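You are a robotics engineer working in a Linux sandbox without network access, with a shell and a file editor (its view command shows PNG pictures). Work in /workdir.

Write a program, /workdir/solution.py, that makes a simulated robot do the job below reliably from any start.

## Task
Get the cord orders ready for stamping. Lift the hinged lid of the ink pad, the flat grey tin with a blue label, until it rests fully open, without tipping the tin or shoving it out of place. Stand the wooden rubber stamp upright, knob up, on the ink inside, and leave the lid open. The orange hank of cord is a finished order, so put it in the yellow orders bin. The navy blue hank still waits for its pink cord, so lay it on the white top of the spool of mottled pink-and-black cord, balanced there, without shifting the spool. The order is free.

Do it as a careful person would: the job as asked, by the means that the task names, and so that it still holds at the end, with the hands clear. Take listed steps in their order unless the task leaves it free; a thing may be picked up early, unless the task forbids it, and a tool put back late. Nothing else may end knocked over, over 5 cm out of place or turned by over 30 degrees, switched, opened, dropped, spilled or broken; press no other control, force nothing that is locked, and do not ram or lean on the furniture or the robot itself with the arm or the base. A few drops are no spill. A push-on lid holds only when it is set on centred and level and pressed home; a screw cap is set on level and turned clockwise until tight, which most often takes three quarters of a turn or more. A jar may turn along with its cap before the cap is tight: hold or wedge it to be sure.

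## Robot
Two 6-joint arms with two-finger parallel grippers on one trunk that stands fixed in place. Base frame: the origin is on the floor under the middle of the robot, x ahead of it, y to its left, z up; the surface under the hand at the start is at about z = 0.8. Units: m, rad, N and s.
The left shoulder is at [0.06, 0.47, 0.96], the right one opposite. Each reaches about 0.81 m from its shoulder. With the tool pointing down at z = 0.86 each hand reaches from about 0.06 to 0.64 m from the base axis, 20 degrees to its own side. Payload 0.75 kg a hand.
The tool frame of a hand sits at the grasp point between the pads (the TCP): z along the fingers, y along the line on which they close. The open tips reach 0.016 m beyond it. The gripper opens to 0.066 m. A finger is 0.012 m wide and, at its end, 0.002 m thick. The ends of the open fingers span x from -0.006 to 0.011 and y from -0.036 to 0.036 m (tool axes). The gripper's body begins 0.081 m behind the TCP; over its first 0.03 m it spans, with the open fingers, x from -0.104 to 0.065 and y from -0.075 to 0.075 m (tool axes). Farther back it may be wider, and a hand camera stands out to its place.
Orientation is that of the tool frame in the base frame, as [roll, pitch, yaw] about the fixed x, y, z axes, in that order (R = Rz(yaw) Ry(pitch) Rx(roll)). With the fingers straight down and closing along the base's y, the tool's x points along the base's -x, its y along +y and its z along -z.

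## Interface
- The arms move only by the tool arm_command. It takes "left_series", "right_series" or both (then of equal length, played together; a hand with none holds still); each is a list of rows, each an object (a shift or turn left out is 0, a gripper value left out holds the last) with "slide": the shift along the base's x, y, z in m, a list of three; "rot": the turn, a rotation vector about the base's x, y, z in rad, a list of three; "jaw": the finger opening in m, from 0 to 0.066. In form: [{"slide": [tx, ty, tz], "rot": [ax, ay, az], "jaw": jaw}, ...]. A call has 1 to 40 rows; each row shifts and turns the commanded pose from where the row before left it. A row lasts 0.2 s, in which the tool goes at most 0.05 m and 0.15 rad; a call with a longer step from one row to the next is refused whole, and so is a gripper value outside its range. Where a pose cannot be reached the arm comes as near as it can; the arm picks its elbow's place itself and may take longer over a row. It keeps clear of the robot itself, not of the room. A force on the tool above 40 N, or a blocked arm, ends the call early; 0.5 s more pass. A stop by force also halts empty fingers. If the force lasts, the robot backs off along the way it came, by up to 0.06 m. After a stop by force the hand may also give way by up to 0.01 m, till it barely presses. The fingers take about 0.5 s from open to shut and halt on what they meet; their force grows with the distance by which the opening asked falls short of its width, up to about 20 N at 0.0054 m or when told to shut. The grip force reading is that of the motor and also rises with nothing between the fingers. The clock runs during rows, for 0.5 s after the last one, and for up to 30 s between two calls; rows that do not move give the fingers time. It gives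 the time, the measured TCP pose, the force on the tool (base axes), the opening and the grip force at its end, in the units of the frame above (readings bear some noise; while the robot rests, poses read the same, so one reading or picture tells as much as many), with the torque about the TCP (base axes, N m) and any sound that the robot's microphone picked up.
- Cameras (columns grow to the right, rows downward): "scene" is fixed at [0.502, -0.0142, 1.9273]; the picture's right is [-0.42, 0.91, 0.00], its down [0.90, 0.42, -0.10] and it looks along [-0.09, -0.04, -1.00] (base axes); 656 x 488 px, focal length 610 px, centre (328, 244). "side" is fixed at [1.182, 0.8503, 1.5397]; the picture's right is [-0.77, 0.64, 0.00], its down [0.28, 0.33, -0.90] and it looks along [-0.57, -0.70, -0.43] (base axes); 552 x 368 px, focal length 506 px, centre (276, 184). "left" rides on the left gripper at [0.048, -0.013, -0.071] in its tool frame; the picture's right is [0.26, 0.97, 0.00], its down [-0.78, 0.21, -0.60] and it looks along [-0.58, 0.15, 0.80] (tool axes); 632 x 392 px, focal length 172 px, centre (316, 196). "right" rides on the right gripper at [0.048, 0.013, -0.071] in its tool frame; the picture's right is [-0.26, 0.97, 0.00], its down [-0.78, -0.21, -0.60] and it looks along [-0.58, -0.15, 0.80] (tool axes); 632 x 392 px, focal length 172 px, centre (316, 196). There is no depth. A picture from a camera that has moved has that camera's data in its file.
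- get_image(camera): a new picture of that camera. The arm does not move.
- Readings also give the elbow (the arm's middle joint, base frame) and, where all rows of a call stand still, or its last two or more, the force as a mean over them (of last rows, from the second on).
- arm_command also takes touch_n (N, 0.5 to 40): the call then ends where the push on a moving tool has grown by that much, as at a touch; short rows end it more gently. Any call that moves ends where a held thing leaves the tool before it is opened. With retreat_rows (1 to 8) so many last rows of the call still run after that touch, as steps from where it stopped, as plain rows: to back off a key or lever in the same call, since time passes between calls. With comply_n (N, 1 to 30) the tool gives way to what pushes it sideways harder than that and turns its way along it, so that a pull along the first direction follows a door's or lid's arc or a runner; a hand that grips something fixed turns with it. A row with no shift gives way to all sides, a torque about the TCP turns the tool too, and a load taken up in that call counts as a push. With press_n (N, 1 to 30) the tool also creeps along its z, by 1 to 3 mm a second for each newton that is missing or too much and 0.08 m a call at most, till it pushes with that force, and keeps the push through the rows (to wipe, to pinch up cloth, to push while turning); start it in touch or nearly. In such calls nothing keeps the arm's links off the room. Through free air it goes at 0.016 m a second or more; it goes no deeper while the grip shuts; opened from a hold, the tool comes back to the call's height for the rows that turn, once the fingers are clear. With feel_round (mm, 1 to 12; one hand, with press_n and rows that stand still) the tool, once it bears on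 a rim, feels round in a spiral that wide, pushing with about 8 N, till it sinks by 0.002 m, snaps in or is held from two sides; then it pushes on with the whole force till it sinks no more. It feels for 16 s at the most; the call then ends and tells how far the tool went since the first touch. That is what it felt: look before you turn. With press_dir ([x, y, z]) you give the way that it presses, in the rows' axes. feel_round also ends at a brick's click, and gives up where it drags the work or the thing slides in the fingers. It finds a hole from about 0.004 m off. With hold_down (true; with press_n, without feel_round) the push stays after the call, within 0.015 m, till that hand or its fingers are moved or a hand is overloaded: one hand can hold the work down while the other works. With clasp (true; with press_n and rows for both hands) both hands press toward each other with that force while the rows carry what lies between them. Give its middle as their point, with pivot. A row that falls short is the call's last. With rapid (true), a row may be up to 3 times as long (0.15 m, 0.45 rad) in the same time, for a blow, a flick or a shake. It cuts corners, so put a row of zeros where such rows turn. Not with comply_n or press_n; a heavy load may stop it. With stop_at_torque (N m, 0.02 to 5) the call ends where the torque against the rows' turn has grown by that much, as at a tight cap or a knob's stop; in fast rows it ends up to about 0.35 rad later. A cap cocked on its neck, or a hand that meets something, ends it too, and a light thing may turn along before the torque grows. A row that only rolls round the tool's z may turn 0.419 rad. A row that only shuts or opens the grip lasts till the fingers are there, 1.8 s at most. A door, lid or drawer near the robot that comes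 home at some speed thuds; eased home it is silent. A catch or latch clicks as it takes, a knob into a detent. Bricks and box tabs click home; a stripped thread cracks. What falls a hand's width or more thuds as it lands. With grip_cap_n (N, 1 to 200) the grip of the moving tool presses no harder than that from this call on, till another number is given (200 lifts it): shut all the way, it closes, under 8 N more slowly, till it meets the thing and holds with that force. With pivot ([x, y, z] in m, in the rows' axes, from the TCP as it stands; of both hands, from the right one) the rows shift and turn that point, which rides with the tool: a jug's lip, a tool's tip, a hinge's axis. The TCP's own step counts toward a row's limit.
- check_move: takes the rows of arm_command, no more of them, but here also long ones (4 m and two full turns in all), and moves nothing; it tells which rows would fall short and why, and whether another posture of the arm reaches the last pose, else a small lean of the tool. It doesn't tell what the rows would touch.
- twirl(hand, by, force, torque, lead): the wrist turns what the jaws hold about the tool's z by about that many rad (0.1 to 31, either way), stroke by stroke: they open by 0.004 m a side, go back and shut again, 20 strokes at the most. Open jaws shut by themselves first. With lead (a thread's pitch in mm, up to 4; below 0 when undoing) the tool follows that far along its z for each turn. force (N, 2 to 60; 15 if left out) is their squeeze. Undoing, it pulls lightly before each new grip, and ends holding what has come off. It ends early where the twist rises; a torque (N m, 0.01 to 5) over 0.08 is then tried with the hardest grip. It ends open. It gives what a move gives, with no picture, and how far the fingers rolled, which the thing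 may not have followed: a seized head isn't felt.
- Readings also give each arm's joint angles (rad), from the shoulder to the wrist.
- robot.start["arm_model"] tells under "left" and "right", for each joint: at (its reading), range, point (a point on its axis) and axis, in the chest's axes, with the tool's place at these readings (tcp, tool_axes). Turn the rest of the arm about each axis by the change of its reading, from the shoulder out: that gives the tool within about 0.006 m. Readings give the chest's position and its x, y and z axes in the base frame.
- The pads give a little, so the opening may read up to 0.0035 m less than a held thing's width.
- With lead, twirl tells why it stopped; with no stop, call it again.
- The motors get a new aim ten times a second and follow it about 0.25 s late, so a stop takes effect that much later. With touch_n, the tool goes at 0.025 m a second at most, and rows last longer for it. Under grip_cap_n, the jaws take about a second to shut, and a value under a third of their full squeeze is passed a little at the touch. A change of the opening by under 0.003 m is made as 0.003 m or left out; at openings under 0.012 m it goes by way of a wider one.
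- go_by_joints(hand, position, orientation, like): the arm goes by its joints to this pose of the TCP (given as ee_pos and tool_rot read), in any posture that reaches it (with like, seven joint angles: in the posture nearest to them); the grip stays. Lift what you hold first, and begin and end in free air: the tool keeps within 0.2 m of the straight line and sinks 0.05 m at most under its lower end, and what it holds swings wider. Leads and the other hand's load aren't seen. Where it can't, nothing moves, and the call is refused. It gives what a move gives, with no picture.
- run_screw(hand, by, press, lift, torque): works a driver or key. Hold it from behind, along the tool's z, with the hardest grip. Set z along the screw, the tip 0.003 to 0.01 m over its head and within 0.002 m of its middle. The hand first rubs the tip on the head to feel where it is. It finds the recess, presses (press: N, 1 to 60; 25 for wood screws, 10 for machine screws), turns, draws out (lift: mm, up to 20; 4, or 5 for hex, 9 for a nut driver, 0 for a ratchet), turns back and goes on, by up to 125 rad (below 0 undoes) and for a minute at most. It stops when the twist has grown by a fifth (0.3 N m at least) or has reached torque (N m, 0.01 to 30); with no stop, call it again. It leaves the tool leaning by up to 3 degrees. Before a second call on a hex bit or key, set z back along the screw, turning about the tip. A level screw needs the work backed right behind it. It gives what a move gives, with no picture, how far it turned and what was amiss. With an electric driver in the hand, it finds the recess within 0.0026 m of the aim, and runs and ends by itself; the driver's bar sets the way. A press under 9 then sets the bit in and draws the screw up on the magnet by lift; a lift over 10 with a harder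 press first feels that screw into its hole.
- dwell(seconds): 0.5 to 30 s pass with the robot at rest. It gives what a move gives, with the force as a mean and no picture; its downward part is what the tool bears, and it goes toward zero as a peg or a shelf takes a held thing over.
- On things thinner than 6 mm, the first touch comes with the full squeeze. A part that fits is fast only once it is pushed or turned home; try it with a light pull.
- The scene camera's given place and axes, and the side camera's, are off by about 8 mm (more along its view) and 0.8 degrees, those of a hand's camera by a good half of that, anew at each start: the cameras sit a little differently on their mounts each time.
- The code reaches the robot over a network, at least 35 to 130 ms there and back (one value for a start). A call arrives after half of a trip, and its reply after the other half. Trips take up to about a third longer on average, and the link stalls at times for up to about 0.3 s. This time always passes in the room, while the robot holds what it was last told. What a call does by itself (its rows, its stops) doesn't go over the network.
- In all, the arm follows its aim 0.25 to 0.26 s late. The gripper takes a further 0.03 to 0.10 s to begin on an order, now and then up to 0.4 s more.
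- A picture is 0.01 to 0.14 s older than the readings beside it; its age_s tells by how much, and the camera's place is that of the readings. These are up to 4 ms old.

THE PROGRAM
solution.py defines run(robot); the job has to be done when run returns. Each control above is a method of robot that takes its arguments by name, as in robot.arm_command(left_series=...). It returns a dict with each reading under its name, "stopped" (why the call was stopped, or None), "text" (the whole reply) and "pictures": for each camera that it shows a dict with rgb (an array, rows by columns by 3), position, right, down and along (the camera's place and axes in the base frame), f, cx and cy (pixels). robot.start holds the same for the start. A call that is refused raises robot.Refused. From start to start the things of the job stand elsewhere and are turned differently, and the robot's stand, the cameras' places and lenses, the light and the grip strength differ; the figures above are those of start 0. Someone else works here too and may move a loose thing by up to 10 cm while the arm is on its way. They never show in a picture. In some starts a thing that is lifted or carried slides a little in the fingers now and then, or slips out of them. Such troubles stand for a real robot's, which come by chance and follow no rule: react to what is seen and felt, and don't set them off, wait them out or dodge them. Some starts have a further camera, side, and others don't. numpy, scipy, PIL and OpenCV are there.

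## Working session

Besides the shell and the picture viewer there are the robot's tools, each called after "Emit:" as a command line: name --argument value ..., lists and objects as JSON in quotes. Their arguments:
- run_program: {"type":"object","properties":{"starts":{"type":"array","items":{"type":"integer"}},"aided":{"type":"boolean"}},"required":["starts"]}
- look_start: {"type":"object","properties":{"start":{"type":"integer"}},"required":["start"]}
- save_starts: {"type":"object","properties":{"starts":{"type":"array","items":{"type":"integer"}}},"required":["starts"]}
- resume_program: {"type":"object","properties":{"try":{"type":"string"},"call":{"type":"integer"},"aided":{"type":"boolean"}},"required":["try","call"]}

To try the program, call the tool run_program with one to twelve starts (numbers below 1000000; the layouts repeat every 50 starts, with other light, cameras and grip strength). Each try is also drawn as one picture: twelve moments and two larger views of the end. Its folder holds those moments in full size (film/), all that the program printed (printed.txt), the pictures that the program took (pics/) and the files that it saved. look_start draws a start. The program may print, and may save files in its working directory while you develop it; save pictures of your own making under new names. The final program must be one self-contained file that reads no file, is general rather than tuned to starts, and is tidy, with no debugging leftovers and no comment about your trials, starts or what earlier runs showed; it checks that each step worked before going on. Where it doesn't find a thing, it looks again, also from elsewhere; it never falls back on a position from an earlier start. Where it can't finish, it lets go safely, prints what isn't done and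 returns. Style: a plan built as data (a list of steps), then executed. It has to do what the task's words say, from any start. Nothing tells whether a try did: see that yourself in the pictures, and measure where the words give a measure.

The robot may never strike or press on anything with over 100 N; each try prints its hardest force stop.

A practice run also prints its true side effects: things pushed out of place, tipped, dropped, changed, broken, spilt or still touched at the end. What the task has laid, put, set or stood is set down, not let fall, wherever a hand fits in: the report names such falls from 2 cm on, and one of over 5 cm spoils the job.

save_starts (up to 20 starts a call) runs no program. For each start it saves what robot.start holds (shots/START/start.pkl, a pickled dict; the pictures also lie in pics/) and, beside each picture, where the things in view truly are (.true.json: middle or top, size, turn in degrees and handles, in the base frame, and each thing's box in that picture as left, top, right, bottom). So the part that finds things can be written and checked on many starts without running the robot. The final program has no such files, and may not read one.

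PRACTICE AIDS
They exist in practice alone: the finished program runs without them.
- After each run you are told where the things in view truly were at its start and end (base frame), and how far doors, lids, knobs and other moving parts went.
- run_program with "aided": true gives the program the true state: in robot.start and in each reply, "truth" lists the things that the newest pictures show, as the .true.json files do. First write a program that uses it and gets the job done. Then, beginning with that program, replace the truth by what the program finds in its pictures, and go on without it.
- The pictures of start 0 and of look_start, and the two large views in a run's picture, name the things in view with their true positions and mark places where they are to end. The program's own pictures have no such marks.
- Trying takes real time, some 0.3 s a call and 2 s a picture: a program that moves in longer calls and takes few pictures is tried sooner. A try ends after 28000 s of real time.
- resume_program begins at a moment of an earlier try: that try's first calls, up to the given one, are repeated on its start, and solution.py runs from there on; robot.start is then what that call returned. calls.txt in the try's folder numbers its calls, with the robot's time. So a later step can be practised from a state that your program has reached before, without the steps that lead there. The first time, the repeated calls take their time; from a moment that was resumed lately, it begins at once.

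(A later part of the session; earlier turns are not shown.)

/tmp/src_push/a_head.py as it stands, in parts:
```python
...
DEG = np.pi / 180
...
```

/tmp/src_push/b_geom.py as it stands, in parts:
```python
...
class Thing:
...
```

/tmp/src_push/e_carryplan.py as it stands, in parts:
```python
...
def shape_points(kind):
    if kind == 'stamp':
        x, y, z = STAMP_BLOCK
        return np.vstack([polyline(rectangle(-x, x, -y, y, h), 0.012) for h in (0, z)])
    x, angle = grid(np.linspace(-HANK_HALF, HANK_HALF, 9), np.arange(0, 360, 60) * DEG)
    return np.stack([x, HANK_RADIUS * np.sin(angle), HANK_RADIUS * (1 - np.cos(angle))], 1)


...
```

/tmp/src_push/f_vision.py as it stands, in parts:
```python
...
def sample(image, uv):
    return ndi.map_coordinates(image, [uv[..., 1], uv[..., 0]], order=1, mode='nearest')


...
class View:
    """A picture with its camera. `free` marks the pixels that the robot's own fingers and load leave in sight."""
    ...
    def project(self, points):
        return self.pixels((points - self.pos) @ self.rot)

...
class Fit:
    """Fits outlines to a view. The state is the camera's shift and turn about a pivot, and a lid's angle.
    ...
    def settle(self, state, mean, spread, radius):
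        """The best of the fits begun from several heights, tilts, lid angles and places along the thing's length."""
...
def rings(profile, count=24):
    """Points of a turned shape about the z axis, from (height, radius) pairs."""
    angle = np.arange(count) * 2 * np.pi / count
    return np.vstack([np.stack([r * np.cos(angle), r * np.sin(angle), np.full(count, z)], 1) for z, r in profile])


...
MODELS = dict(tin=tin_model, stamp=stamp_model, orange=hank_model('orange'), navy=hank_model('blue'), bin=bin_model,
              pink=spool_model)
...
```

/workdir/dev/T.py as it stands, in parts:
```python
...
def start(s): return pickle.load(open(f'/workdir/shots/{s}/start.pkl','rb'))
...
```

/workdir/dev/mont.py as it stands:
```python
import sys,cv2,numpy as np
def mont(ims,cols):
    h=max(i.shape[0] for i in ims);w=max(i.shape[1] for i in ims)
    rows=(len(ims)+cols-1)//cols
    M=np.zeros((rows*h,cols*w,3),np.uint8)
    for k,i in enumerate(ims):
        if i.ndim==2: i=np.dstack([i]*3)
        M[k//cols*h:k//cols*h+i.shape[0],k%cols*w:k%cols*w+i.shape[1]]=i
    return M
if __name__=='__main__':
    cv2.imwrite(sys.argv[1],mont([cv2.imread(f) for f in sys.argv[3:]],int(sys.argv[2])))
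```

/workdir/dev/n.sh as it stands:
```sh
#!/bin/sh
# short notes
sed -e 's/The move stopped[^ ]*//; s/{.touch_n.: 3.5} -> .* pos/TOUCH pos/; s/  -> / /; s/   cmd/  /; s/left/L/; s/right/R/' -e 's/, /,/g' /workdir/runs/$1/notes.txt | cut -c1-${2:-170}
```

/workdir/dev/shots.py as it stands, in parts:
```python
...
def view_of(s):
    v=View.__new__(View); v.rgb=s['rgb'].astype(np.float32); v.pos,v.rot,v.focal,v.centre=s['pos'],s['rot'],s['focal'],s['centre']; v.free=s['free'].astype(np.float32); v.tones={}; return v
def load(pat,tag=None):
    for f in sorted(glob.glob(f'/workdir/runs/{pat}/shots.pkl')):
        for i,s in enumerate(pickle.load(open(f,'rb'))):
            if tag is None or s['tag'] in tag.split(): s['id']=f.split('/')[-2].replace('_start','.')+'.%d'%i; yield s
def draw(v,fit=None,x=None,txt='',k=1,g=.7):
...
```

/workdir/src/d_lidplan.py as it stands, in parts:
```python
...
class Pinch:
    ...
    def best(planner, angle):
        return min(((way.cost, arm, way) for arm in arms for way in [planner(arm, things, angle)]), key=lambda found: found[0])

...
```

Emit:
run_program --starts '[220,221,224,225]' --aided true

```text
start 220: the program ran to its end; ended at 515 s after 286 calls; force stops 0; side effects: stamp tipped; picture: runs/033_start220/film.png
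truly, at the start (base frame, m): ink pad's lid middle [0.43, 0.016, 0.818], turned to -0.0 degrees (shut 0.0, open 130.0); rubber stamp middle [0.31, 0.168, 0.839], turned -23.0 degrees; ink pad middle [0.435, 0.019, 0.808], turned -56.0 degrees; orange hank of cord middle [0.397, -0.226, 0.815], turned -112.0 degrees; order bin middle [0.581, -0.295, 0.862], turned -93.0 degrees; navy blue hank of cord middle [0.46, 0.324, 0.815], turned 168.0 degrees; pink camouflage cord spool middle [0.564, -0.028, 0.859], turned 90.0 degrees; white cord spool middle [0.597, 0.166, 0.856], turned -90.0 degrees; pink camouflage cord end middle [0.513, -0.006, 0.804]
truly, at the end (base frame, m): ink pad's lid middle [0.491, 0.056, 0.849], turned to 130.0 degrees (shut 0.0, open 130.0); rubber stamp middle [0.246, 0.11, 0.822], turned 163.0 degrees; ink pad middle [0.438, 0.021, 0.808], turned -57.0 degrees; orange hank of cord middle [0.576, -0.295, 0.819], turned 179.0 degrees; order bin middle [0.583, -0.295, 0.863], turned -92.0 degrees; navy blue hank of cord middle [0.551, -0.033, 0.93], turned 90.0 degrees; pink camouflage cord spool middle [0.565, -0.034, 0.859], turned 85.0 degrees; scale's ON key middle [0.563, -0.485, 0.838], slid to -0.0 (shut 0.0, open 0.004); scale's ZERO key middle [0.563, -0.513, 0.838], slid to -0.0 (shut 0.0, open 0.004); scale's gram and metre key middle [0.563, -0.541, 0.838], slid to -0.0 (shut 0.0, open 0.004)
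truly, parts that move: ink pad's lid turns from 0 (shut) to 130 (open) degrees: -0 at the start, -0 to 130 on the way, 130 at the end; scale's ON key slides from 0 (shut) to 4 (open) mm: -0 at the start, -0 to -0 on the way, -0 at the end; scale's ZERO key slides from 0 (shut) to 4 (open) mm: -0 at the start, -0 to -0 on the way, -0 at the end; scale's gram and metre key slides from 0 (shut) to 4 (open) mm: -0 at the start, -0 to -0 on the way, -0 at the end; scale pan slides from -2 (shut) to 8 (open) mm: -0 at the start, -0 to -0 on the way, -0 at the end
Setback: injected: the held thing left the tool
Setback: injected: the held thing left the tool
Setback: injected: the held thing left the tool
Setback: the left arm stays [-0.001  0.001  0.023] off its aim
Setback: the left arm stays [-0.     0.001  0.023] off its aim
Setback: the tin is not where it was seen
Setback: no way to put the stamp down was found
Setback: the left arm stays [-0.002  0.001  0.02 ] off its aim
Not done: the stamp stands on the ink

start 221: the program ran to its end; ended at 515 s after 269 calls; force stops 1, the hardest at 40 N; side effects: stamp tipped; stamp was dropped, not set down; picture: runs/033_start221/film.png
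truly, at the start (base frame, m): ink pad's lid middle [0.347, -0.071, 0.818], turned to -0.0 degrees (shut 0.0, open 130.0); rubber stamp middle [0.42, 0.197, 0.839], turned 4.0 degrees; ink pad middle [0.345, -0.066, 0.808], turned 27.0 degrees; orange hank of cord middle [0.515, -0.076, 0.815], turned -48.0 degrees; order bin middle [0.55, -0.23, 0.862], turned -90.0 degrees; navy blue hank of cord middle [0.315, 0.258, 0.815], turned -77.0 degrees; pink camouflage cord spool middle [0.546, 0.07, 0.859], turned -38.0 degrees; white cord spool middle [0.597, 0.216, 0.856], turned -90.0 degrees
truly, at the end (base frame, m): ink pad's lid middle [0.316, -0.004, 0.849], turned to 130.0 degrees (shut 0.0, open 130.0); rubber stamp middle [0.3, 0.189, 0.822], turned -177.0 degrees; ink pad middle [0.343, -0.061, 0.808], turned 26.0 degrees; orange hank of cord middle [0.455, -0.261, 0.819], turned -2.0 degrees; order bin middle [0.482, -0.254, 0.863], turned -91.0 degrees; navy blue hank of cord middle [0.545, 0.072, 0.93], turned -59.0 degrees; pink camouflage cord spool middle [0.546, 0.07, 0.859], turned -38.0 degrees; scale's ZERO key middle [0.563, -0.463, 0.838], slid to -0.0 (shut 0.0, open 0.004); scale's gram and metre key middle [0.563, -0.491, 0.838], slid to -0.0 (shut 0.0, open 0.004); scale's ON key middle [0.563, -0.435, 0.838], slid to -0.0 (shut 0.0, open 0.004)
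truly, parts that move: ink pad's lid turns from 0 (shut) to 130 (open) degrees: -0 at the start, -0 to 130 on the way, 130 at the end; scale's ZERO key slides from 0 (shut) to 4 (open) mm: -0 at the start, -0 to -0 on the way, -0 at the end; scale's gram and metre key slides from 0 (shut) to 4 (open) mm: -0 at the start, -0 to -0 on the way, -0 at the end; scale's ON key slides from 0 (shut) to 4 (open) mm: -0 at the start, -0 to -0 on the way, -0 at the end; scale pan slides from -2 (shut) to 8 (open) mm: -0 at the start, -0 to -0 on the way, -0 at the end
Setback: injected: the held thing left the tool
Setback: injected: the held thing left the tool
Setback: injected: the held thing left the tool
Setback: the stamp may have been moved
Setback: the stamp is out of reach after all
Setback: the left arm stopped: stopped in row 1 (left hand): the force on the tool passed its limit at 40 N (the readings are from after the stop); the commanded pose is now the measured one
Setback: the left arm stays [-0.001  0.001  0.015] off its aim
Setback: the left arm stays [-0.001 -0.     0.014] off its aim
Not done: the stamp stands on the ink

start 224: the program ran to its end; ended at 458 s after 242 calls; force stops 0; side effects: stamp tipped; stamp is still touched; stamp was dropped, not set down; picture: runs/033_start224/film.png
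truly, at the start (base frame, m): ink pad's lid middle [0.374, -0.025, 0.818], turned to -0.0 degrees (shut 0.0, open 130.0); rubber stamp middle [0.284, 0.133, 0.839], turned -60.0 degrees; ink pad middle [0.379, -0.028, 0.808], turned -122.0 degrees; orange hank of cord middle [0.334, -0.264, 0.815], turned 177.0 degrees; order bin middle [0.572, -0.299, 0.862], turned -90.0 degrees; navy blue hank of cord middle [0.428, 0.123, 0.815], turned -136.0 degrees; pink camouflage cord spool middle [0.543, -0.104, 0.859], turned -87.0 degrees; white cord spool middle [0.597, 0.166, 0.856], turned -90.0 degrees; pink camouflage cord end middle [0.596, -0.123, 0.804]
truly, at the end (base frame, m): ink pad's lid middle [0.436, -0.062, 0.849], turned to 129.9 degrees (shut 0.0, open 130.0); rubber stamp middle [0.207, 0.071, 0.801], turned -80.0 degrees; ink pad middle [0.381, -0.031, 0.808], turned -120.0 degrees; orange hank of cord middle [0.547, -0.3, 0.819], turned 1.0 degrees; order bin middle [0.572, -0.299, 0.863], turned -90.0 degrees; navy blue hank of cord middle [0.538, -0.101, 0.93], turned -139.0 degrees; pink camouflage cord spool middle [0.543, -0.104, 0.859], turned -87.0 degrees; scale's ON key middle [0.563, -0.485, 0.838], slid to -0.0 (shut 0.0, open 0.004); scale's ZERO key middle [0.563, -0.513, 0.838], slid to -0.0 (shut 0.0, open 0.004); scale's gram and metre key middle [0.563, -0.541, 0.838], slid to -0.0 (shut 0.0, open 0.004)
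truly, parts that move: ink pad's lid turns from 0 (shut) to 130 (open) degrees: -0 at the start, -0 to 130 on the way, 129.9 at the end; scale's ON key slides from 0 (shut) to 4 (open) mm: -0 at the start, -0 to -0 on the way, -0 at the end; scale's ZERO key slides from 0 (shut) to 4 (open) mm: -0 at the start, -0 to -0 on the way, -0 at the end; scale's gram and metre key slides from 0 (shut) to 4 (open) mm: -0 at the start, -0 to -0 on the way, -0 at the end; scale pan slides from -2 (shut) to 8 (open) mm: -0 at the start, -0 to -0 on the way, -0 at the end
Setback: injected: the held thing left the tool
Setback: injected: the held thing left the tool
Setback: injected: the held thing left the tool
Setback: the stamp may have been moved
Setback: the stamp is not where it was seen
Setback: the fingers did not close on the stamp
Setback: the fingers did not close on the stamp
Setback: the fingers did not close on the stamp
Not done: the stamp stands on the ink

start 225: the program ran to its end; ended at 357 s after 207 calls; force stops 0; side effects: none; picture: runs/033_start225/film.png
truly, at the start (base frame, m): ink pad's lid middle [0.463, -0.043, 0.818], turned to -0.0 degrees (shut 0.0, open 130.0); rubber stamp middle [0.323, 0.103, 0.839], turned -69.0 degrees; ink pad middle [0.461, -0.048, 0.808], turned 159.0 degrees; orange hank of cord middle [0.39, -0.186, 0.815], turned 159.0 degrees; order bin middle [0.634, -0.291, 0.862], turned -72.0 degrees; navy blue hank of cord middle [0.395, 0.146, 0.815], turned -79.0 degrees; pink camouflage cord spool middle [0.603, -0.021, 0.859], turned -88.0 degrees; white cord spool middle [0.597, 0.116, 0.856], turned -90.0 degrees
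truly, at the end (base frame, m): ink pad's lid middle [0.439, -0.11, 0.849], turned to 130.0 degrees (shut 0.0, open 130.0); rubber stamp middle [0.472, -0.054, 0.853], turned -26.0 degrees; ink pad middle [0.461, -0.051, 0.808], turned 159.0 degrees; orange hank of cord middle [0.613, -0.298, 0.819], turned -162.0 degrees; order bin middle [0.634, -0.291, 0.863], turned -72.0 degrees; navy blue hank of cord middle [0.601, -0.02, 0.93], turned -39.0 degrees; pink camouflage cord spool middle [0.603, -0.021, 0.859], turned -88.0 degrees; scale's ON key middle [0.563, -0.535, 0.838], slid to -0.0 (shut 0.0, open 0.004); scale's ZERO key middle [0.563, -0.563, 0.838], slid to -0.0 (shut 0.0, open 0.004); scale's gram and metre key middle [0.563, -0.591, 0.838], slid to -0.0 (shut 0.0, open 0.004)
truly, parts that move: ink pad's lid turns from 0 (shut) to 130 (open) degrees: -0 at the start, -0 to 130 on the way, 130 at the end; scale's ON key slides from 0 (shut) to 4 (open) mm: -0 at the start, -0 to -0 on the way, -0 at the end; scale's ZERO key slides from 0 (shut) to 4 (open) mm: -0 at the start, -0 to -0 on the way, -0 at the end; scale's gram and metre key slides from 0 (shut) to 4 (open) mm: -0 at the start, -0 to -0 on the way, -0 at the end; scale pan slides from -2 (shut) to 8 (open) mm: -0 at the start, -0 to -0 on the way, -0 at the end
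Setback: injected: the held thing left the tool
Setback: injected: the held thing left the tool
Setback: injected: the held thing left the tool
All done.
```

```bash
cd /workdir; for s in 220 221 224 225; do echo "#### $s"; sh dev/n.sh 033_start$s 175 | awk '/DROPPED stamp/{f=1} f' | grep -v "held#" | sed -E 's/ or\(.*lid / lid /'; done
```

```text
#### 220
DROPPED stamp at 0.68 [0.376 0.067 0.906]
SETBACK injected: the held thing L the tool
   L 0.014 {'grip_cap_n': 200} ->  pos [0.3762,0.0669,0.9027] w 0.014 F [-9.7,14.1,-1.7] 
survey#34 t288 ti(438,21,808)-1-1 st(250,114,822)+32-10T108 lid 131/130.0 S2
== the stamp stands on the ink
  look#35 l stamp [-14   0   9] [ -3 -10  -4   0] q0.82 n304 w0.0660
  look#36 l stamp [11 -6 10] [-1 -8 -4  0] q0.80 n392 w0.0660
   L 0.052  pos [0.2356,0.1196,0.8455] w 0.052 F [0.2,12.2,4.3] 
SETBACK the L arm stays [-0.001  0.001  0.023] off its aim
survey#37 t322 ti(438,21,808)+1-1 st(250,114,822)+33-10T108 lid 128/130.0 S2
== the stamp stands on the ink
  look#38 l stamp [-13   0   8] [ -3 -11  -4   0] q0.79 n312 w0.0660
  look#39 l stamp [12 -5  9] [-1 -7 -4  0] q0.80 n396 w0.0660
   L 0.052  pos [0.2359,0.1206,0.8456] w 0.052 F [-3.1,12.6,4.4] 
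SETBACK the L arm stays [-0.     0.001  0.023] off its aim
survey#40 t355 ti(438,21,808)+1-1 st(250,114,822)+33-10T108 lid 131/130.0 S2
== the stamp stands on the ink
  look#41 l stamp [-13   1   9] [ -3 -10  -5   0] q0.81 n320 w0.0660
  look#42 l stamp [11 -2  9] [-1 -9 -4  0] q0.75 n380 w0.0660
   L 0.052  pos [0.2358,0.1184,0.8452] w 0.052 F [-2.6,5.6,3.6] 
   L 0  pos [0.2263,0.1247,0.8152] w 0.0276 F [-0.6,1.7,4.8] 
  look#45 l tin [-7  4 21] [  0   0  -4 131] q0.41 n344 w0.0276
SETBACK the tin is not where it was seen
   L 0.056  pos [0.2262,0.1242,0.8164] w 0.0564 F [0.6,0.3,4.0] 
survey#47 t419 ti(438,21,808)+1-1 st(247,113,822)+33-13T108 lid 131/130.0 S2
== the stamp stands on the ink
  look#48 l stamp [-13   1   8] [ -4 -10  -4   0] q0.81 n312 w0.0660
  look#49 l stamp [11 -2  8] [ -1 -10  -4   0] q0.75 n384 w0.0660
   L 0.052  pos [0.2346,0.119,0.8454] w 0.052 F [-2.4,12.0,3.1] 
   L 0  pos [0.2233,0.1189,0.8147] w 0.0272 F [-0.5,10.3,5.4] 
  look#52 l tin [-2 -4 -3] [ -1   0  -5 133] q0.63 n456 w0.0272
SETBACK no way to put the stamp down was found
   L 0.056  pos [0.2226,0.1215,0.8174] w 0.0562 F [-1.1,-0.6,5.0] 
survey#54 t480 ti(438,21,808)+1-1 st(246,110,822)+32-13T108 lid 131/130.0 S2
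== the stamp stands on the ink
  look#55 l stamp [-14   0   8] [ -4 -10  -4   0] q0.84 n316 w0.0660
  look#56 l stamp [12 -5  9] [-2 -8 -4  0] q0.77 n396 w0.0660
   L 0.052  pos [0.2334,0.1171,0.8466] w 0.052 F [-1.7,11.7,4.5] 
SETBACK the L arm stays [-0.002  0.001  0.02 ] off its aim
survey#57 t515 ti(438,21,808)+1-1 st(246,110,822)+32-12T108 lid 131/130.0 S2
#### 221
DROPPED stamp at 0.15 [0.423 0.192 0.96 ]
SETBACK injected: the held thing L the tool
   L 0.014 {'grip_cap_n': 200} ->  pos [0.4227,0.1919,0.9549] w 0.014 F [-3.7,1.9,-1.9] 
survey#38 t355 ti(343,-61,808)+3-1 st(300,189,822)+36+3T108 lid 131/130.0 S2
== the stamp stands on the ink
  look#39 l stamp [-28  -2  -3] [ 0 -4 -2  0] q0.79 n248 w0.0660
SETBACK the stamp may have been moved
survey#40 t381 ti(343,-61,808)+4+0 st(300,189,822)+37+3T108 lid 131/130.0 S2
== the stamp stands on the ink
  look#41 l stamp [-27  -1  -3] [ 0 -4 -2  0] q0.82 n244 w0.0660
SETBACK the stamp is out of reach after all
survey#42 t408 ti(343,-61,808)+4+0 st(300,189,822)+37+3T108 lid 131/130.0 S2
== the stamp stands on the ink
  look#43 l stamp [-31  -1   1] [-1 -5 -3  0] q0.81 n228 w0.0660
  look#44 l stamp [14 -2  3] [ 0 -7 -3  0] q0.71 n408 w0.0660
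   L 0.052  pos [0.3084,0.1877,0.8571] w 0.052 F [0.4,-6.7,-8.8] 
   L -1 stopped in row 1 (left hand): the force on the tool passed its limit a pos [0.2923,0.1918,0.8214] w 0.052 F [0.0,-0.4,1.4] 
SETBACK the L arm stopped: stopped in row 1 (left hand): the force on the tool passed its limit at 40 N (the readings are from after the stop); the commanded pose is now the m
survey#45 t445 ti(343,-61,808)+4+0 st(300,189,822)+37+3T108 lid 131/130.0 S2
== the stamp stands on the ink
  look#46 l stamp [-11  -3   7] [ 0  2 -2  0] q0.88 n288 w0.0660
  look#47 l stamp [0 0 4] [1 3 0 0] q0.85 n420 w0.0660
   L 0.052  pos [0.2838,0.1931,0.8445] w 0.052 F [-3.0,2.8,5.1] 
SETBACK the L arm stays [-0.001  0.001  0.015] off its aim
survey#48 t480 ti(343,-61,808)+4+0 st(300,189,822)+37+3T108 lid 131/130.0 S2
== the stamp stands on the ink
  look#49 l stamp [-11  -3   6] [ 0  2 -2  0] q0.84 n292 w0.0660
  look#50 l stamp [1 0 4] [1 2 0 0] q0.85 n416 w0.0660
   L 0.052  pos [0.2829,0.1916,0.8464] w 0.052 F [-0.8,-0.7,6.1] 
SETBACK the L arm stays [-0.001 -0.     0.014] off its aim
survey#51 t514 ti(343,-61,808)+4+0 st(300,189,822)+37+3T108 lid 131/130.0 S2
#### 224
DROPPED stamp at 0.35 [0.314 0.088 0.9  ]
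SETBACK injected: the held thing L the tool
   L 0.014 {'grip_cap_n': 200} ->  pos [0.3136,0.0879,0.8993] w 0.0139 F [-4.9,8.0,0.8] 
survey#34 t294 ti(381,-31,808)-7+0 st(207,70,801)+11+2T123 lid 130/129.9 S2
== the stamp stands on the ink
  look#35 r stamp [ 39 -42 -12] [-3  4  5  0] q0.67 n156 w0.0660
SETBACK the stamp may have been moved
survey#36 t319 ti(381,-31,808)-7+1 st(207,70,801)+11+2T123 lid 130/129.9 S2
== the stamp stands on the ink
  look#37 r stamp [ 39 -34 -13] [-2  4  5  0] q0.72 n184 w0.0660
  look#38 r stamp [-17  20  23] [-1  4  5  0] q0.45 n276 w0.0660
SETBACK the stamp is not where it was seen
survey#39 t347 ti(381,-31,808)-7+1 st(207,71,801)+11+3T123 lid 130/129.9 S2
== the stamp stands on the ink
  look#40 r stamp [ 36 -50 -17] [-1  3  8  0] q0.48 n208 w0.0660
  look#41 r stamp [  9 -17  -1] [ 0 10  9  0] q0.58 n292 w0.0660
   R 0.052  pos [0.1841,0.1303,0.9104] w 0.0521 F [-0.7,-1.9,4.1] 
   R 0  pos [0.1742,0.1438,0.8563] w 0.0 F [-3.6,-24.3,0.6] 
SETBACK the fingers did not close on the stamp
   R 0.014 {'grip_cap_n': 200} ->  pos [0.1743,0.1439,0.8562] w 0.0139 F [-0.5,4.4,0.8] 
survey#42 t383 ti(381,-31,808)-7+1 st(207,71,801)+11+3T123 lid 130/129.9 S2
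== the stamp stands on the ink
  look#43 r stamp [ 35 -32 -17] [-2  5  6  0] q0.72 n188 w0.0657
  look#44 r stamp [ 12 -28   3] [-1 12  4  0] q0.54 n272 w0.0657
   R 0.052  pos [0.1827,0.1096,0.9111] w 0.0515 F [3.6,13.4,-3.7] 
   R 0  pos [0.1713,0.1384,0.8556] w 0.0 F [-1.7,-18.0,1.5] 
SETBACK the fingers did not close on the stamp
   R 0.014 {'grip_cap_n': 200} ->  pos [0.1713,0.1385,0.8555] w 0.0139 F [0.2,4.3,0.5] 
survey#45 t420 ti(381,-31,808)-7+1 st(207,71,801)+11+4T123 lid 130/129.9 S2
== the stamp stands on the ink
  look#46 r stamp [ 36 -56 -18] [-1  2  8  0] q0.53 n232 w0.0657
  look#47 r stamp [  6 -15  -4] [-1  4  9  0] q0.57 n244 w0.0657
  look#48 r stamp [-6 -4 -5] [-1  6  9  0] q0.55 n364 w0.0657
   R 0.052  pos [0.1753,0.1493,0.8983] w 0.0518 F [-2.1,-10.6,1.2] 
   R 0  pos [0.1816,0.1541,0.8648] w 0.0 F [-2.5,-19.1,-0.1] 
SETBACK the fingers did not close on the stamp
   R 0.014 {'grip_cap_n': 200} ->  pos [0.1815,0.1541,0.8645] w 0.0139 F [3.1,13.0,1.6] 
survey#49 t457 ti(381,-31,808)-7+1 st(207,71,801)+11+5T123 lid 130/129.9 S2
#### 225
DROPPED stamp at 0.70 [0.413 0.004 0.908]
SETBACK injected: the held thing L the tool
   R 0.014 {'grip_cap_n': 200} ->  pos [0.4133,0.0049,0.9069] w 0.014 F [1.4,1.9,-5.8] 
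survey#35 t313 ti(462,-50,808)-6-5 st(403,11,846)-13-2T19 lid 131/130.0 S2
== the stamp stands on the ink
  look#36 r stamp [-4 -9 -4] [ 5  5 -1  0] q0.66 n176 w0.0661
  look#37 r stamp [ 0  1 -5] [5 7 1 0] q0.63 n184 w0.0661
   R 0.052  pos [0.394,0.0185,0.897] w 0.0522 F [-9.9,-22.1,-1.4] 
   R 0  pos [0.3957,0.0179,0.8628] w 0.0266 F [-4.8,-10.7,1.8] 
  look#40 r tin [-5 -2 -2] [  3  -1   0 133] q0.82 n416 w0.0266
   R -1 TOUCH pos [0.4639,-0.0422,0.8751] w 0.0266 F [-2.1,-2.4,-1.8] 
   R 0.05  pos [0.4618,-0.0438,0.8767] w 0.0497 F [-10.7,-13.3,-2.5] 
survey#42 t357 ti(461,-51,808)-6-5 st(472,-54,853)-8-6 lid 131/130.0 S2
```

```bash
cd /workdir; cat dev/v_look.py; cat dev/t_lie.py | head -40
```

```text
exec(open('/workdir/dev/shots.py').read())
ims=[]
for id_ in sys.argv[1:]:
    r,st,i=id_.split('.'); s=list(load(f'{r}_start{st}'))[int(i)]
    v=view_of(s); th=Thing(**s['thing']); name=s['tag']; r=s['radius']
    fit=Fit(v,MODELS.get(name,spool_model),th,s['tool'][0])
    spread=np.array([.6*r,.6*r,.007,.045,.045,.06,.04 if th.lid else .005])
    x,q,n=fit.refine(fit.search(np.r_[0,0,s['rise'],s['twist'],th.lid],r,0.003,5)[1],np.r_[np.zeros(6),th.lid],spread,(16,12,8,5,3,2,2))
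    ims.append(draw(v,fit,x,id_+' q%.2f'%q))
while len(ims)%2: ims.append(ims[0]*0)
cv2.imwrite('/tmp/v.png',np.vstack([np.hstack(ims[i:i+2]) for i in range(0,len(ims),2)]))
exec(open('/workdir/dev/shots.py').read())
from multiprocessing import Pool
cv2.setNumThreads(1)
def one(s):
    if isinstance(s,str): s=pickle.load(open(s,'rb'))
    v=view_of(s); L=likenesses(v); W=things_of(s['true']); R={}
    for _,place,_ in candidates(v,L['wood'],(0.027,0.014),.83,5):
        near=np.linalg.norm(place[:2]-W['stamp'].pos[:2])<.075
        for k,fall in enumerate(STAMP_RESTS):
            G=[]
            for yaw in np.arange(0,360 if k else 180,15)*DEG:
                st=Thing('stamp',np.r_[place[:2],TABLE+STAMP_RESTS[fall]],yaw,fall=fall); G.append(replace(st,pos=st.pos-0.03*st.rot[:,2]*[1,1,0]))
            m,t=best_fit(v,stamp_model,G,.02); R[near,k]=max(R.get((near,k),0),m)
    return s['id'],s['true']['rubber stamp'].get('tilt',0),np.array([R.get((n,k),0) for n in(1,0) for k in range(3)])
if __name__=='__main__':
    items=sorted(glob.glob('/workdir/set/s.*.pkl')) if sys.argv[1]=='set' else [s for s in load(sys.argv[1],'scene') if s['true'].get('rubber stamp',{}).get('tilt',0)>20][::int(sys.argv[2])]
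    out=Pool(2).map(one,items)
    if sys.argv[1]=='set':
        a=np.array([o[2] for o in out]); print(np.percentile(a,[0,10,50,90,100],axis=0)); print(np.percentile(a[:,1:]/a[:,:1],[50,90,100],axis=0))
    else: [print(*o) for o in out]
```

```bash
cd /workdir; export OMP_NUM_THREADS=1 OPENBLAS_NUM_THREADS=1; cat dev/shots.py; cat > dev/v_look2.py <<'E'
exec(open('/workdir/dev/shots.py').read())
ims=[]
for id_ in sys.argv[1:]:
    r,st,i=id_.split('.'); s=list(load(f'{r}_start{st}'))[int(i)]
    v=view_of(s); th=Thing(**s['thing']); name=s['tag']; r=s['radius']
    fit=Fit(v,MODELS.get(name,spool_model),th,s['tool'][0])
    spread=np.array([.6*r,.6*r,.007,.045,.045,.06,.08 if th.lid else .005])
    x,q,n=fit.settle(np.r_[0,0,s['rise'],s['twist'],th.lid],np.r_[np.zeros(6),th.lid],spread,r)
    print(id_,np.round(x[:3]*1e3),np.round(x[3:]/DEG),q,n,th.yaw/DEG,th.fall,s['true'].get('rubber stamp'))
    ims.append(draw(v,fit,x,id_+' q%.2f'%q))
while len(ims)%2: ims.append(ims[0]*0)
cv2.imwrite('/tmp/v.png',np.vstack([np.hstack(ims[i:i+2]) for i in range(0,len(ims),2)]))
E
python3 dev/v_look2.py 033.220.35 033.220.36 033.221.39 033.221.44 033.221.46 033.221.47
```

```text
import sys,glob,pickle,time; sys.path.insert(0,'/workdir/dev'); import T
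from mont import mont
exec(''.join(open(f).read() for f in sorted(glob.glob('/workdir/src/[a-z]_*.py'))))
np.set_printoptions(precision=3,suppress=True,linewidth=170)
TN={'ink pad':('tin','tin'),'rubber stamp':('stamp','stamp'),'orange hank of cord':('orange','hank'),'navy blue hank of cord':('navy','hank'),'order bin':('bin','bin'),'pink camouflage cord spool':('pink','spool'),'white cord spool':('white','spool')}
def things_of(TRUE):
    W={}
    for n,(k,kind) in TN.items():
        if n in TRUE:
            t=TRUE[n]; W[k]=Thing(kind,np.array(t['centre'][:2]+[t['foot_top_z'][0] if kind in('hank','stamp') else .8]),np.radians(t['yaw']+(90 if k=='bin' else 0)))
    if "ink pad's lid" in TRUE and 'tin' in W: W['tin'].lid=max(TRUE["ink pad's lid"]['now'],0)*DEG
    return W
def view_of(s):
    v=View.__new__(View); v.rgb=s['rgb'].astype(np.float32); v.pos,v.rot,v.focal,v.centre=s['pos'],s['rot'],s['focal'],s['centre']; v.free=s['free'].astype(np.float32); v.tones={}; return v
def load(pat,tag=None):
    for f in sorted(glob.glob(f'/workdir/runs/{pat}/shots.pkl')):
        for i,s in enumerate(pickle.load(open(f,'rb'))):
            if tag is None or s['tag'] in tag.split(): s['id']=f.split('/')[-2].replace('_start','.')+'.%d'%i; yield s
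def draw(v,fit=None,x=None,txt='',k=1,g=.7):
    im=(255*(v.rgb[...,::-1]/255)**g).astype(np.uint8); im=cv2.resize(im,None,fx=k,fy=k,interpolation=cv2.INTER_CUBIC)
    if fit is not None:
        eye,ax=fit.camera(x)
        for (_,P,_,n),col in zip(fit.samples(x),((0,0,255),(0,255,0),(255,0,255))):
            for u in v.pixels((P-eye)@ax):
                if 0<=u[0]<v.free.shape[1] and 0<=u[1]<v.free.shape[0]: cv2.circle(im,tuple(np.round((u+.5)*k-.5).astype(int)),1,col if v.free[int(u[1]),int(u[0])] else (0,255,255),-1)
    cv2.putText(im,txt,(3,14),0,.45,(0,200,0)); return im
033.220.35 [-14.   0.   9.] [ -3. -10.  -4.   0.] 0.8157894736842105 304 165.3129511059499 (1, 1.8675022996339325) {'name': 'rubber stamp', 'centre': [0.25, 0.114, 0.822], 'size': [0.062, 0.032, 0.078], 'yaw': 166.0, 'tilt': 108, 'foot_top_z': [0.781, 0.864]}
033.220.36 [11. -6. 10.] [-1. -8. -4.  0.] 0.7959183673469388 392 165.3129511059499 (1, 1.8675022996339325) {'name': 'rubber stamp', 'centre': [0.25, 0.114, 0.822], 'size': [0.062, 0.032, 0.078], 'yaw': 166.0, 'tilt': 108, 'foot_top_z': [0.781, 0.864]}
033.221.39 [-28.  -2.  -3.] [ 0. -4. -2.  0.] 0.7903225806451613 248 183.84324511017752 (1, 1.8675022996339325) {'name': 'rubber stamp', 'centre': [0.3, 0.189, 0.822], 'size': [0.062, 0.032, 0.078], 'yaw': -177.0, 'tilt': 108, 'foot_top_z': [0.781, 0.864]}
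033.221.44 [14. -2.  3.] [-0. -7. -3.  0.] 0.7058823529411765 408 183.92912994598092 (1, 1.8675022996339325) {'name': 'rubber stamp', 'centre': [0.3, 0.189, 0.822], 'size': [0.062, 0.032, 0.078], 'yaw': -177.0, 'tilt': 108, 'foot_top_z': [0.781, 0.864]}
033.221.46 [-11.  -3.   7.] [-0.  2. -2.  0.] 0.875 288 183.8205131057871 (1, 1.8675022996339325) {'name': 'rubber stamp', 'centre': [0.3, 0.189, 0.822], 'size': [0.062, 0.032, 0.078], 'yaw': -177.0, 'tilt': 108, 'foot_top_z': [0.781, 0.864]}
033.221.47 [0. 0. 4.] [ 1.  3. -0.  0.] 0.8476190476190476 420 183.8205131057871 (1, 1.8675022996339325) {'name': 'rubber stamp', 'centre': [0.3, 0.189, 0.822], 'size': [0.062, 0.032, 0.078], 'yaw': -177.0, 'tilt': 108, 'foot_top_z': [0.781, 0.864]}
```

View /tmp/v.png

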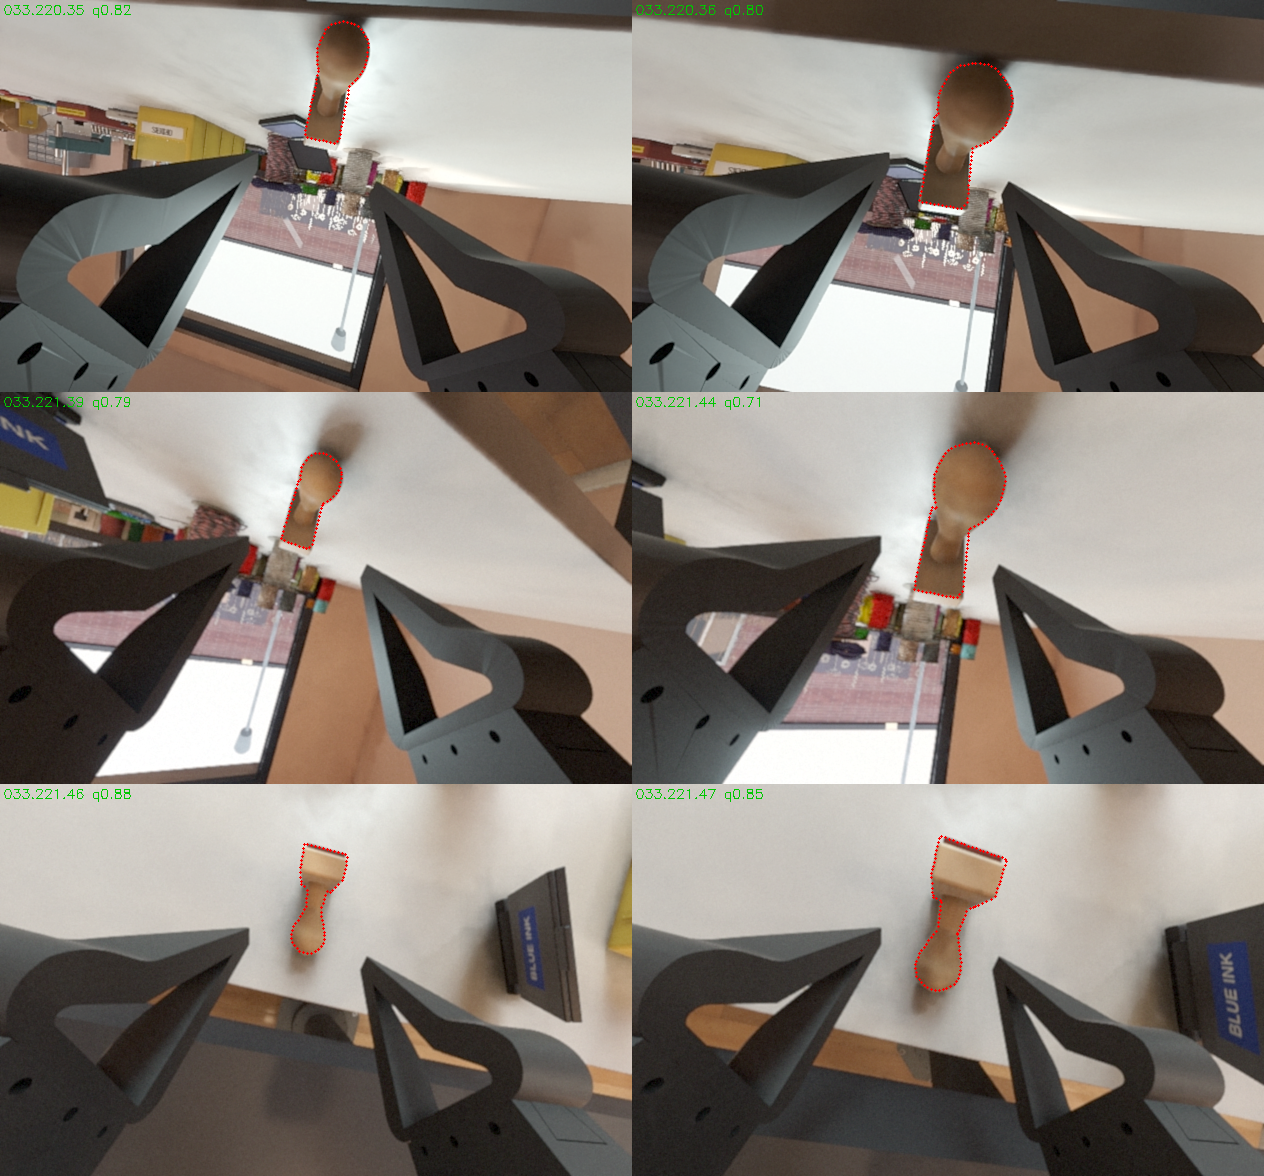

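```bash
cd /workdir; export OMP_NUM_THREADS=1 OPENBLAS_NUM_THREADS=1; cat dev/p_plays.py; grep -n "" runs/033_start221/notes.txt | sed -n '/look#46/,/survey#48/p' | cut -c1-120; grep -n "" runs/033_start220/notes.txt | sed -n '/look#35/,/survey#37/p' | cut -c1-120; ls runs/033_start221/film
```

```text
exec(open('/workdir/dev/shots.py').read())
run,lo,hi=sys.argv[1],int(sys.argv[2]),int(sys.argv[3])
P=pickle.load(open(f'/workdir/runs/{run}/plays.pkl','rb'))
r0=pickle.load(open('/workdir/shots/%d/start.pkl'%(int(run.split('start')[1])%50),'rb'))
N=open(f'/workdir/runs/{run}/notes.txt').read().split('\n'); last=lo
for p in P:
    if lo<=p['line']<=hi:
        for i in range(last,p['line']): print('   #',i,N[i][:70])
        last=p['line']; L=Linkage(r0,p['hand'])
        a=L.forward(p['q0']); b=L.forward(p['q1']); c=L.forward(p['path'][-1])
        print(p['hand'][0],len(p['path']),'T' if p['stopped'] else ' ','at',b[0],'aim',c[0],'z',b[1][:,2].round(2),'q',p['q1'].round(2),'F',p['F'])
101:  look#46 l stamp [-11  -3   7] [ 0  2 -2  0] q0.88 n288 w0.0660
102:  look#47 l stamp [0 0 4] [1 3 0 0] q0.85 n420 w0.0660
103:   cmd left 0.052  ->  pos [0.2838, 0.1931, 0.8445] w 0.052 F [-3.0, 2.8, 5.1] 
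104:SETBACK the left arm stays [-0.001  0.001  0.015] off its aim
105:survey#48 t480 ti(343,-61,808)+4+0 st(300,189,822)+37+3T108 or(455,-261,819)+3+0 na(545,72,930)+3+1T179 bi(482,-254,
78:  look#35 l stamp [-14   0   9] [ -3 -10  -4   0] q0.82 n304 w0.0660
79:  look#36 l stamp [11 -6 10] [-1 -8 -4  0] q0.80 n392 w0.0660
80:   cmd left 0.052  ->  pos [0.2356, 0.1196, 0.8455] w 0.052 F [0.2, 12.2, 4.3] 
81:SETBACK the left arm stays [-0.001  0.001  0.023] off its aim
82:survey#37 t322 ti(438,21,808)+1-1 st(250,114,822)+33-10T108 or(576,-295,819)+2-2T135 na(551,-33,930)+3-4T44 bi(583,-2
00_0s.png
01_29s.png
02_59s.png
03_101s.png
04_137s.png
05_178s.png
06_225s.png
07_288s.png
08_355s.png
09_430s.png
10_480s.png
11_515s.png
```

```bash
cd /workdir; export OMP_NUM_THREADS=1 OPENBLAS_NUM_THREADS=1; python3 dev/p_plays.py 033_start221 101 104; python3 dev/p_plays.py 033_start220 78 81
```

```text
l 4   at [0.283 0.192 0.846] aim [0.284 0.191 0.846] z [ 0.62  0.06 -0.78] q [ 1.24  0.22  2.27 -1.04  0.79 -0.99] F [-2.4, -2.4, 6.9]
   # 101   look#47 l stamp [0 0 4] [1 3 0 0] q0.85 n420 w0.0660
   # 102    cmd left 0.052  ->  pos [0.2838, 0.1931, 0.8445] w 0.052 F [-3.0, 2
l 1   at [0.283 0.189 0.843] aim [0.283 0.19  0.843] z [ 0.63  0.03 -0.77] q [ 1.25  0.22  2.28 -1.09  0.76 -0.95] F [1.6, -1.3, 5.3]
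l 5   at [0.282 0.19  0.831] aim [0.283 0.19  0.815] z [ 0.64  0.03 -0.77] q [ 1.25  0.26  2.29 -1.13  0.74 -0.88] F [1.7, -2.3, 6.2]
l 3   at [0.282 0.19  0.831] aim [0.283 0.19  0.815] z [ 0.64  0.03 -0.77] q [ 1.25  0.26  2.3  -1.14  0.74 -0.88] F [-0.3, -2.1, 6.0]
l 3   at [0.282 0.191 0.831] aim [0.283 0.19  0.815] z [ 0.64  0.03 -0.77] q [ 1.25  0.26  2.3  -1.14  0.74 -0.88] F [0.9, -1.0, 6.0]
l 3   at [0.282 0.191 0.83 ] aim [0.283 0.19  0.815] z [ 0.63  0.03 -0.77] q [ 1.25  0.26  2.3  -1.14  0.74 -0.88] F [-0.2, 1.1, 6.4]
   # 103 SETBACK the left arm stays [-0.001  0.001  0.015] off its aim
l 6   at [0.268 0.187 0.873] aim [0.267 0.19  0.872] z [ 0.65  0.03 -0.76] q [ 1.3   0.13  2.28 -1.    0.84 -1.03] F [1.9, -0.1, -10.3]
l 3   at [0.267 0.19  0.908] aim [0.267 0.19  0.907] z [ 0.63  0.03 -0.78] q [ 1.3   0.03  2.25 -0.89  0.92 -1.19] F [-0.7, -1.5, -10.4]
l 30   at [0.252 0.467 1.098] aim [0.25  0.47  1.096] z [ 0.03  0.01 -1.  ] q [ 0.02 -0.56  1.96 -0.01  1.72  0.03] F [3.5, -0.6, -7.0]
l 4   at [0.236 0.12  0.847] aim [0.236 0.12  0.847] z [ 0.72 -0.12 -0.68] q [ 1.47  0.32  2.19 -1.23  0.85  2.26] F [-1.6, 12.6, 4.4]
   # 78   look#36 l stamp [11 -6 10] [-1 -8 -4  0] q0.80 n392 w0.0660
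   # 79    cmd left 0.052  ->  pos [0.2356, 0.1196, 0.8455] w 0.052 F [0.2, 12
l 3   at [0.225 0.126 0.84 ] aim [0.225 0.125 0.838] z [ 0.75 -0.15 -0.65] q [ 1.52  0.33  2.25 -1.33  0.86  2.42] F [0.4, -3.4, 5.9]
l 5   at [0.224 0.126 0.834] aim [0.225 0.125 0.81 ] z [ 0.75 -0.15 -0.65] q [ 1.53  0.35  2.25 -1.34  0.86  2.45] F [-1.1, -3.1, 5.7]
l 4   at [0.224 0.126 0.834] aim [0.225 0.125 0.81 ] z [ 0.75 -0.15 -0.65] q [ 1.53  0.35  2.25 -1.34  0.86  2.45] F [0.2, -2.6, 6.2]
l 4   at [0.224 0.127 0.833] aim [0.225 0.125 0.81 ] z [ 0.75 -0.15 -0.65] q [ 1.53  0.35  2.25 -1.34  0.86  2.45] F [-0.1, -2.7, 4.6]
l 4   at [0.224 0.127 0.833] aim [0.225 0.125 0.81 ] z [ 0.75 -0.15 -0.65] q [ 1.53  0.35  2.25 -1.34  0.86  2.45] F [0.9, -1.8, 6.0]
   # 80 SETBACK the left arm stays [-0.001  0.001  0.023] off its aim
l 6   at [0.202 0.136 0.872] aim [0.202 0.132 0.872] z [ 0.75 -0.15 -0.65] q [ 1.6   0.22  2.27 -1.2   0.94  2.31] F [1.8, -13.0, -9.0]
l 3   at [0.202 0.132 0.906] aim [0.202 0.132 0.907] z [ 0.74 -0.15 -0.65] q [ 1.59  0.13  2.24 -1.12  0.98  2.17] F [0.1, 2.4, -11.3]
l 37   at [0.25  0.467 1.093] aim [0.25 0.47 1.09] z [-0.13 -0.   -0.99] q [ 0.01 -0.47  1.92  0.01  1.83  0.1 ] F [1.7, -1.3, -9.0]
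```

```bash
cd /workdir; export OMP_NUM_THREADS=1 OPENBLAS_NUM_THREADS=1; cat > dev/t_slide.py <<'E'
exec(open('/workdir/dev/shots.py').read())
out=[]
for f in sorted(glob.glob('/workdir/runs/0[23]*/shots.pkl')):
    S=pickle.load(open(f,'rb')); grp=[]; groups=[]
    for i,s in enumerate(S):
        if s['tag']=='held': grp.append((i,s))
        elif s['tag']=='scene' and grp: groups.append(grp); grp=[]
    for g in groups:
        if len(g)<3: continue
        name=g[0][1]['held']; kind='stamp' if name=='stamp' else 'hank'; ms=[]
        for i,s in g[1:3]+[g[0]]:
            v=view_of(s); v.pos,v.rot=s['mount']; gp,gr=s['grasp']
            P=(shape_points(kind)-gp)@gr
            if kind=='stamp': P=np.vstack([P,(rings([(.062,.016),(.078,.01)])-gp)@gr])
            m=np.zeros(v.rgb.shape[:2],np.uint8); cv2.fillConvexPoly(m,cv2.convexHull(np.clip(v.project(P),-3000,3000).round().astype(np.int32)),1); m=cv2.erode(m,np.ones((9,9)))
            gimg=cv2.cvtColor(s['rgb'],cv2.COLOR_RGB2GRAY).astype(np.float32); gimg=np.log(gimg+15); gimg=cv2.GaussianBlur(gimg,(0,0),1)-cv2.GaussianBlur(gimg,(0,0),6)
            ms.append((gimg,m*(s['free']>0)))
        a,m=ms[2]; b=ms[1][0]; m=m.astype(bool); best=(-1,0,0)
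        for dx in range(-16,17,2):
            for dy in range(-16,17,2):
                bb=np.roll(b,(-dy,-dx),(0,1))[m]; c=np.corrcoef(a[m],bb)[0,1]
                if c>best[0]: best=(c,dx,dy)
        out.append((f.split('/')[-2],g[0][0],g[2][0],name,round(best[0],2),best[1],best[2]))
print(len(out))
for o in out:
    if abs(o[5])+abs(o[6])>2 or o[4]<.3: print(*o)
E
python3 dev/t_slide.py
python3 - <<'E'
exec(open('/workdir/dev/shots.py').read())
for st in (0,3,12,20):
    r=pickle.load(open(f'/workdir/shots/{st}/start.pkl','rb')); v=View(r['pictures']['scene'])
    xs=np.arange(0.05,0.32,0.005)
    for y in (-.3,.33):
        uv=v.project(np.stack([xs,0*xs+y,0*xs+.8],1)); c=np.stack([sample(v.rgb[...,k],uv) for k in range(3)],1)
        print(st,y,' '.join('%d:%d'%(x*1e3,k[0]) for x,k in zip(xs,c))[110:330])
E
```

```text
95
020_start22 29 32 stamp 0.28 -2 2
020_start23 32 35 stamp 0.57 -4 -4
020_start27 34 37 stamp 0.72 -2 -4
020_start30 31 34 stamp 0.23 8 -2
027_start22 13 16 stamp 0.48 0 -4
028_start100 28 31 stamp 0.48 -4 -6
028_start104 7 10 orange 0.67 2 -2
028_start104 14 17 navy 0.23 -4 6
028_start110 26 29 stamp 0.68 -6 -4
028_start113 25 28 stamp 0.42 -6 -4
028_start114 19 22 navy 0.59 0 -4
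028_start116 27 30 stamp 0.58 -2 2
028_start7 32 35 stamp 0.2 12 -10
030_start110 3 6 orange 0.34 -4 6
032_start211 5 8 orange 0.27 -12 -16
032_start211 25 28 stamp 0.35 -2 2
032_start212 12 15 navy 0.46 -4 10
032_start212 25 28 stamp 0.52 -4 -6
032_start218 25 28 stamp 0.34 6 4
033_start225 10 13 orange 0.47 2 8
0 -0.3 4:29 139:27 144:28 149:28 154:28 159:29 164:27 169:29 174:29 179:29 184:34 189:33 194:35 199:38 204:108 209:103 214:103 219:102 224:103 229:96 234:104 239:102 244:95 249:79 254:90 259:89 264:91 269:87 274:94 279:94 284:1
0 0.33 4:40 139:40 144:39 149:39 154:40 159:41 164:41 169:40 174:43 179:21 184:15 189:0 194:1 199:2 204:27 209:81 214:97 219:25 224:16 229:53 234:37 239:43 244:24 249:16 254:14 259:7 264:7 269:7 274:5 279:4 284:11 289:30 294:81
3 -0.3 4:39 139:39 144:40 149:38 154:41 159:40 164:41 169:40 174:41 179:135 184:121 189:119 194:116 199:116 204:116 209:110 214:170 219:166 224:167 229:167 234:166 239:166 244:169 249:168 254:170 259:172 264:172 269:173 274:173
3 0.33 4:42 139:40 144:40 149:42 154:40 159:40 164:39 169:42 174:40 179:40 184:44 189:64 194:70 199:58 204:72 209:69 214:70 219:59 224:177 229:177 234:180 239:177 244:179 249:177 254:178 259:179 264:175 269:177 274:178 279:175 
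12 -0.3 4:41 139:20 144:43 149:29 154:35 159:45 164:65 169:46 174:36 179:31 184:28 189:18 194:15 199:38 204:31 209:32 214:11 219:13 224:33 229:26 234:28 239:29 244:30 249:41 254:45 259:158 264:156 269:155 274:159 279:162 284:160
12 0.33 4:46 139:42 144:42 149:45 154:48 159:47 164:46 169:45 174:44 179:41 184:45 189:46 194:45 199:35 204:36 209:33 214:40 219:85 224:89 229:83 234:83 239:80 244:79 249:102 254:181 259:170 264:172 269:169 274:172 279:172 284:1
20 -0.3 4:37 139:39 144:38 149:27 154:27 159:24 164:26 169:44 174:156 179:148 184:155 189:156 194:160 199:157 204:150 209:157 214:153 219:154 224:157 229:156 234:157 239:155 244:158 249:159 254:161 259:162 264:163 269:164 274:16
20 0.33 4:48 139:26 144:26 149:27 154:26 159:33 164:84 169:84 174:86 179:86 184:86 189:87 194:135 199:165 204:165 209:163 214:163 219:165 224:161 229:163 234:162 239:164 244:166 249:166 254:167 259:166 264:167 269:165 274:164 27
```

```bash
cd /workdir; export OMP_NUM_THREADS=1 OPENBLAS_NUM_THREADS=1; python3 - <<'E'
exec(open('/workdir/dev/shots.py').read())
rows=[]
for run,a,b in (('028_start104',14,17),('028_start7',32,35),('032_start211',5,8),('032_start212',12,15),('020_start30',31,34),('032_start218',25,28)):
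    S=list(load(run)); r=[]
    for i in (a,b):
        im=(255*(S[i]['rgb'][...,::-1]/255)**.7).astype(np.uint8)[30:330,170:470].copy(); cv2.putText(im,S[i]['id'],(3,14),0,.45,(0,200,0)); r.append(im)
    rows.append(np.hstack(r))
cv2.imwrite('/tmp/v.png',np.vstack([np.hstack(rows[i:i+2]) for i in range(0,6,2)]))
E
```

```text
(no output)
```

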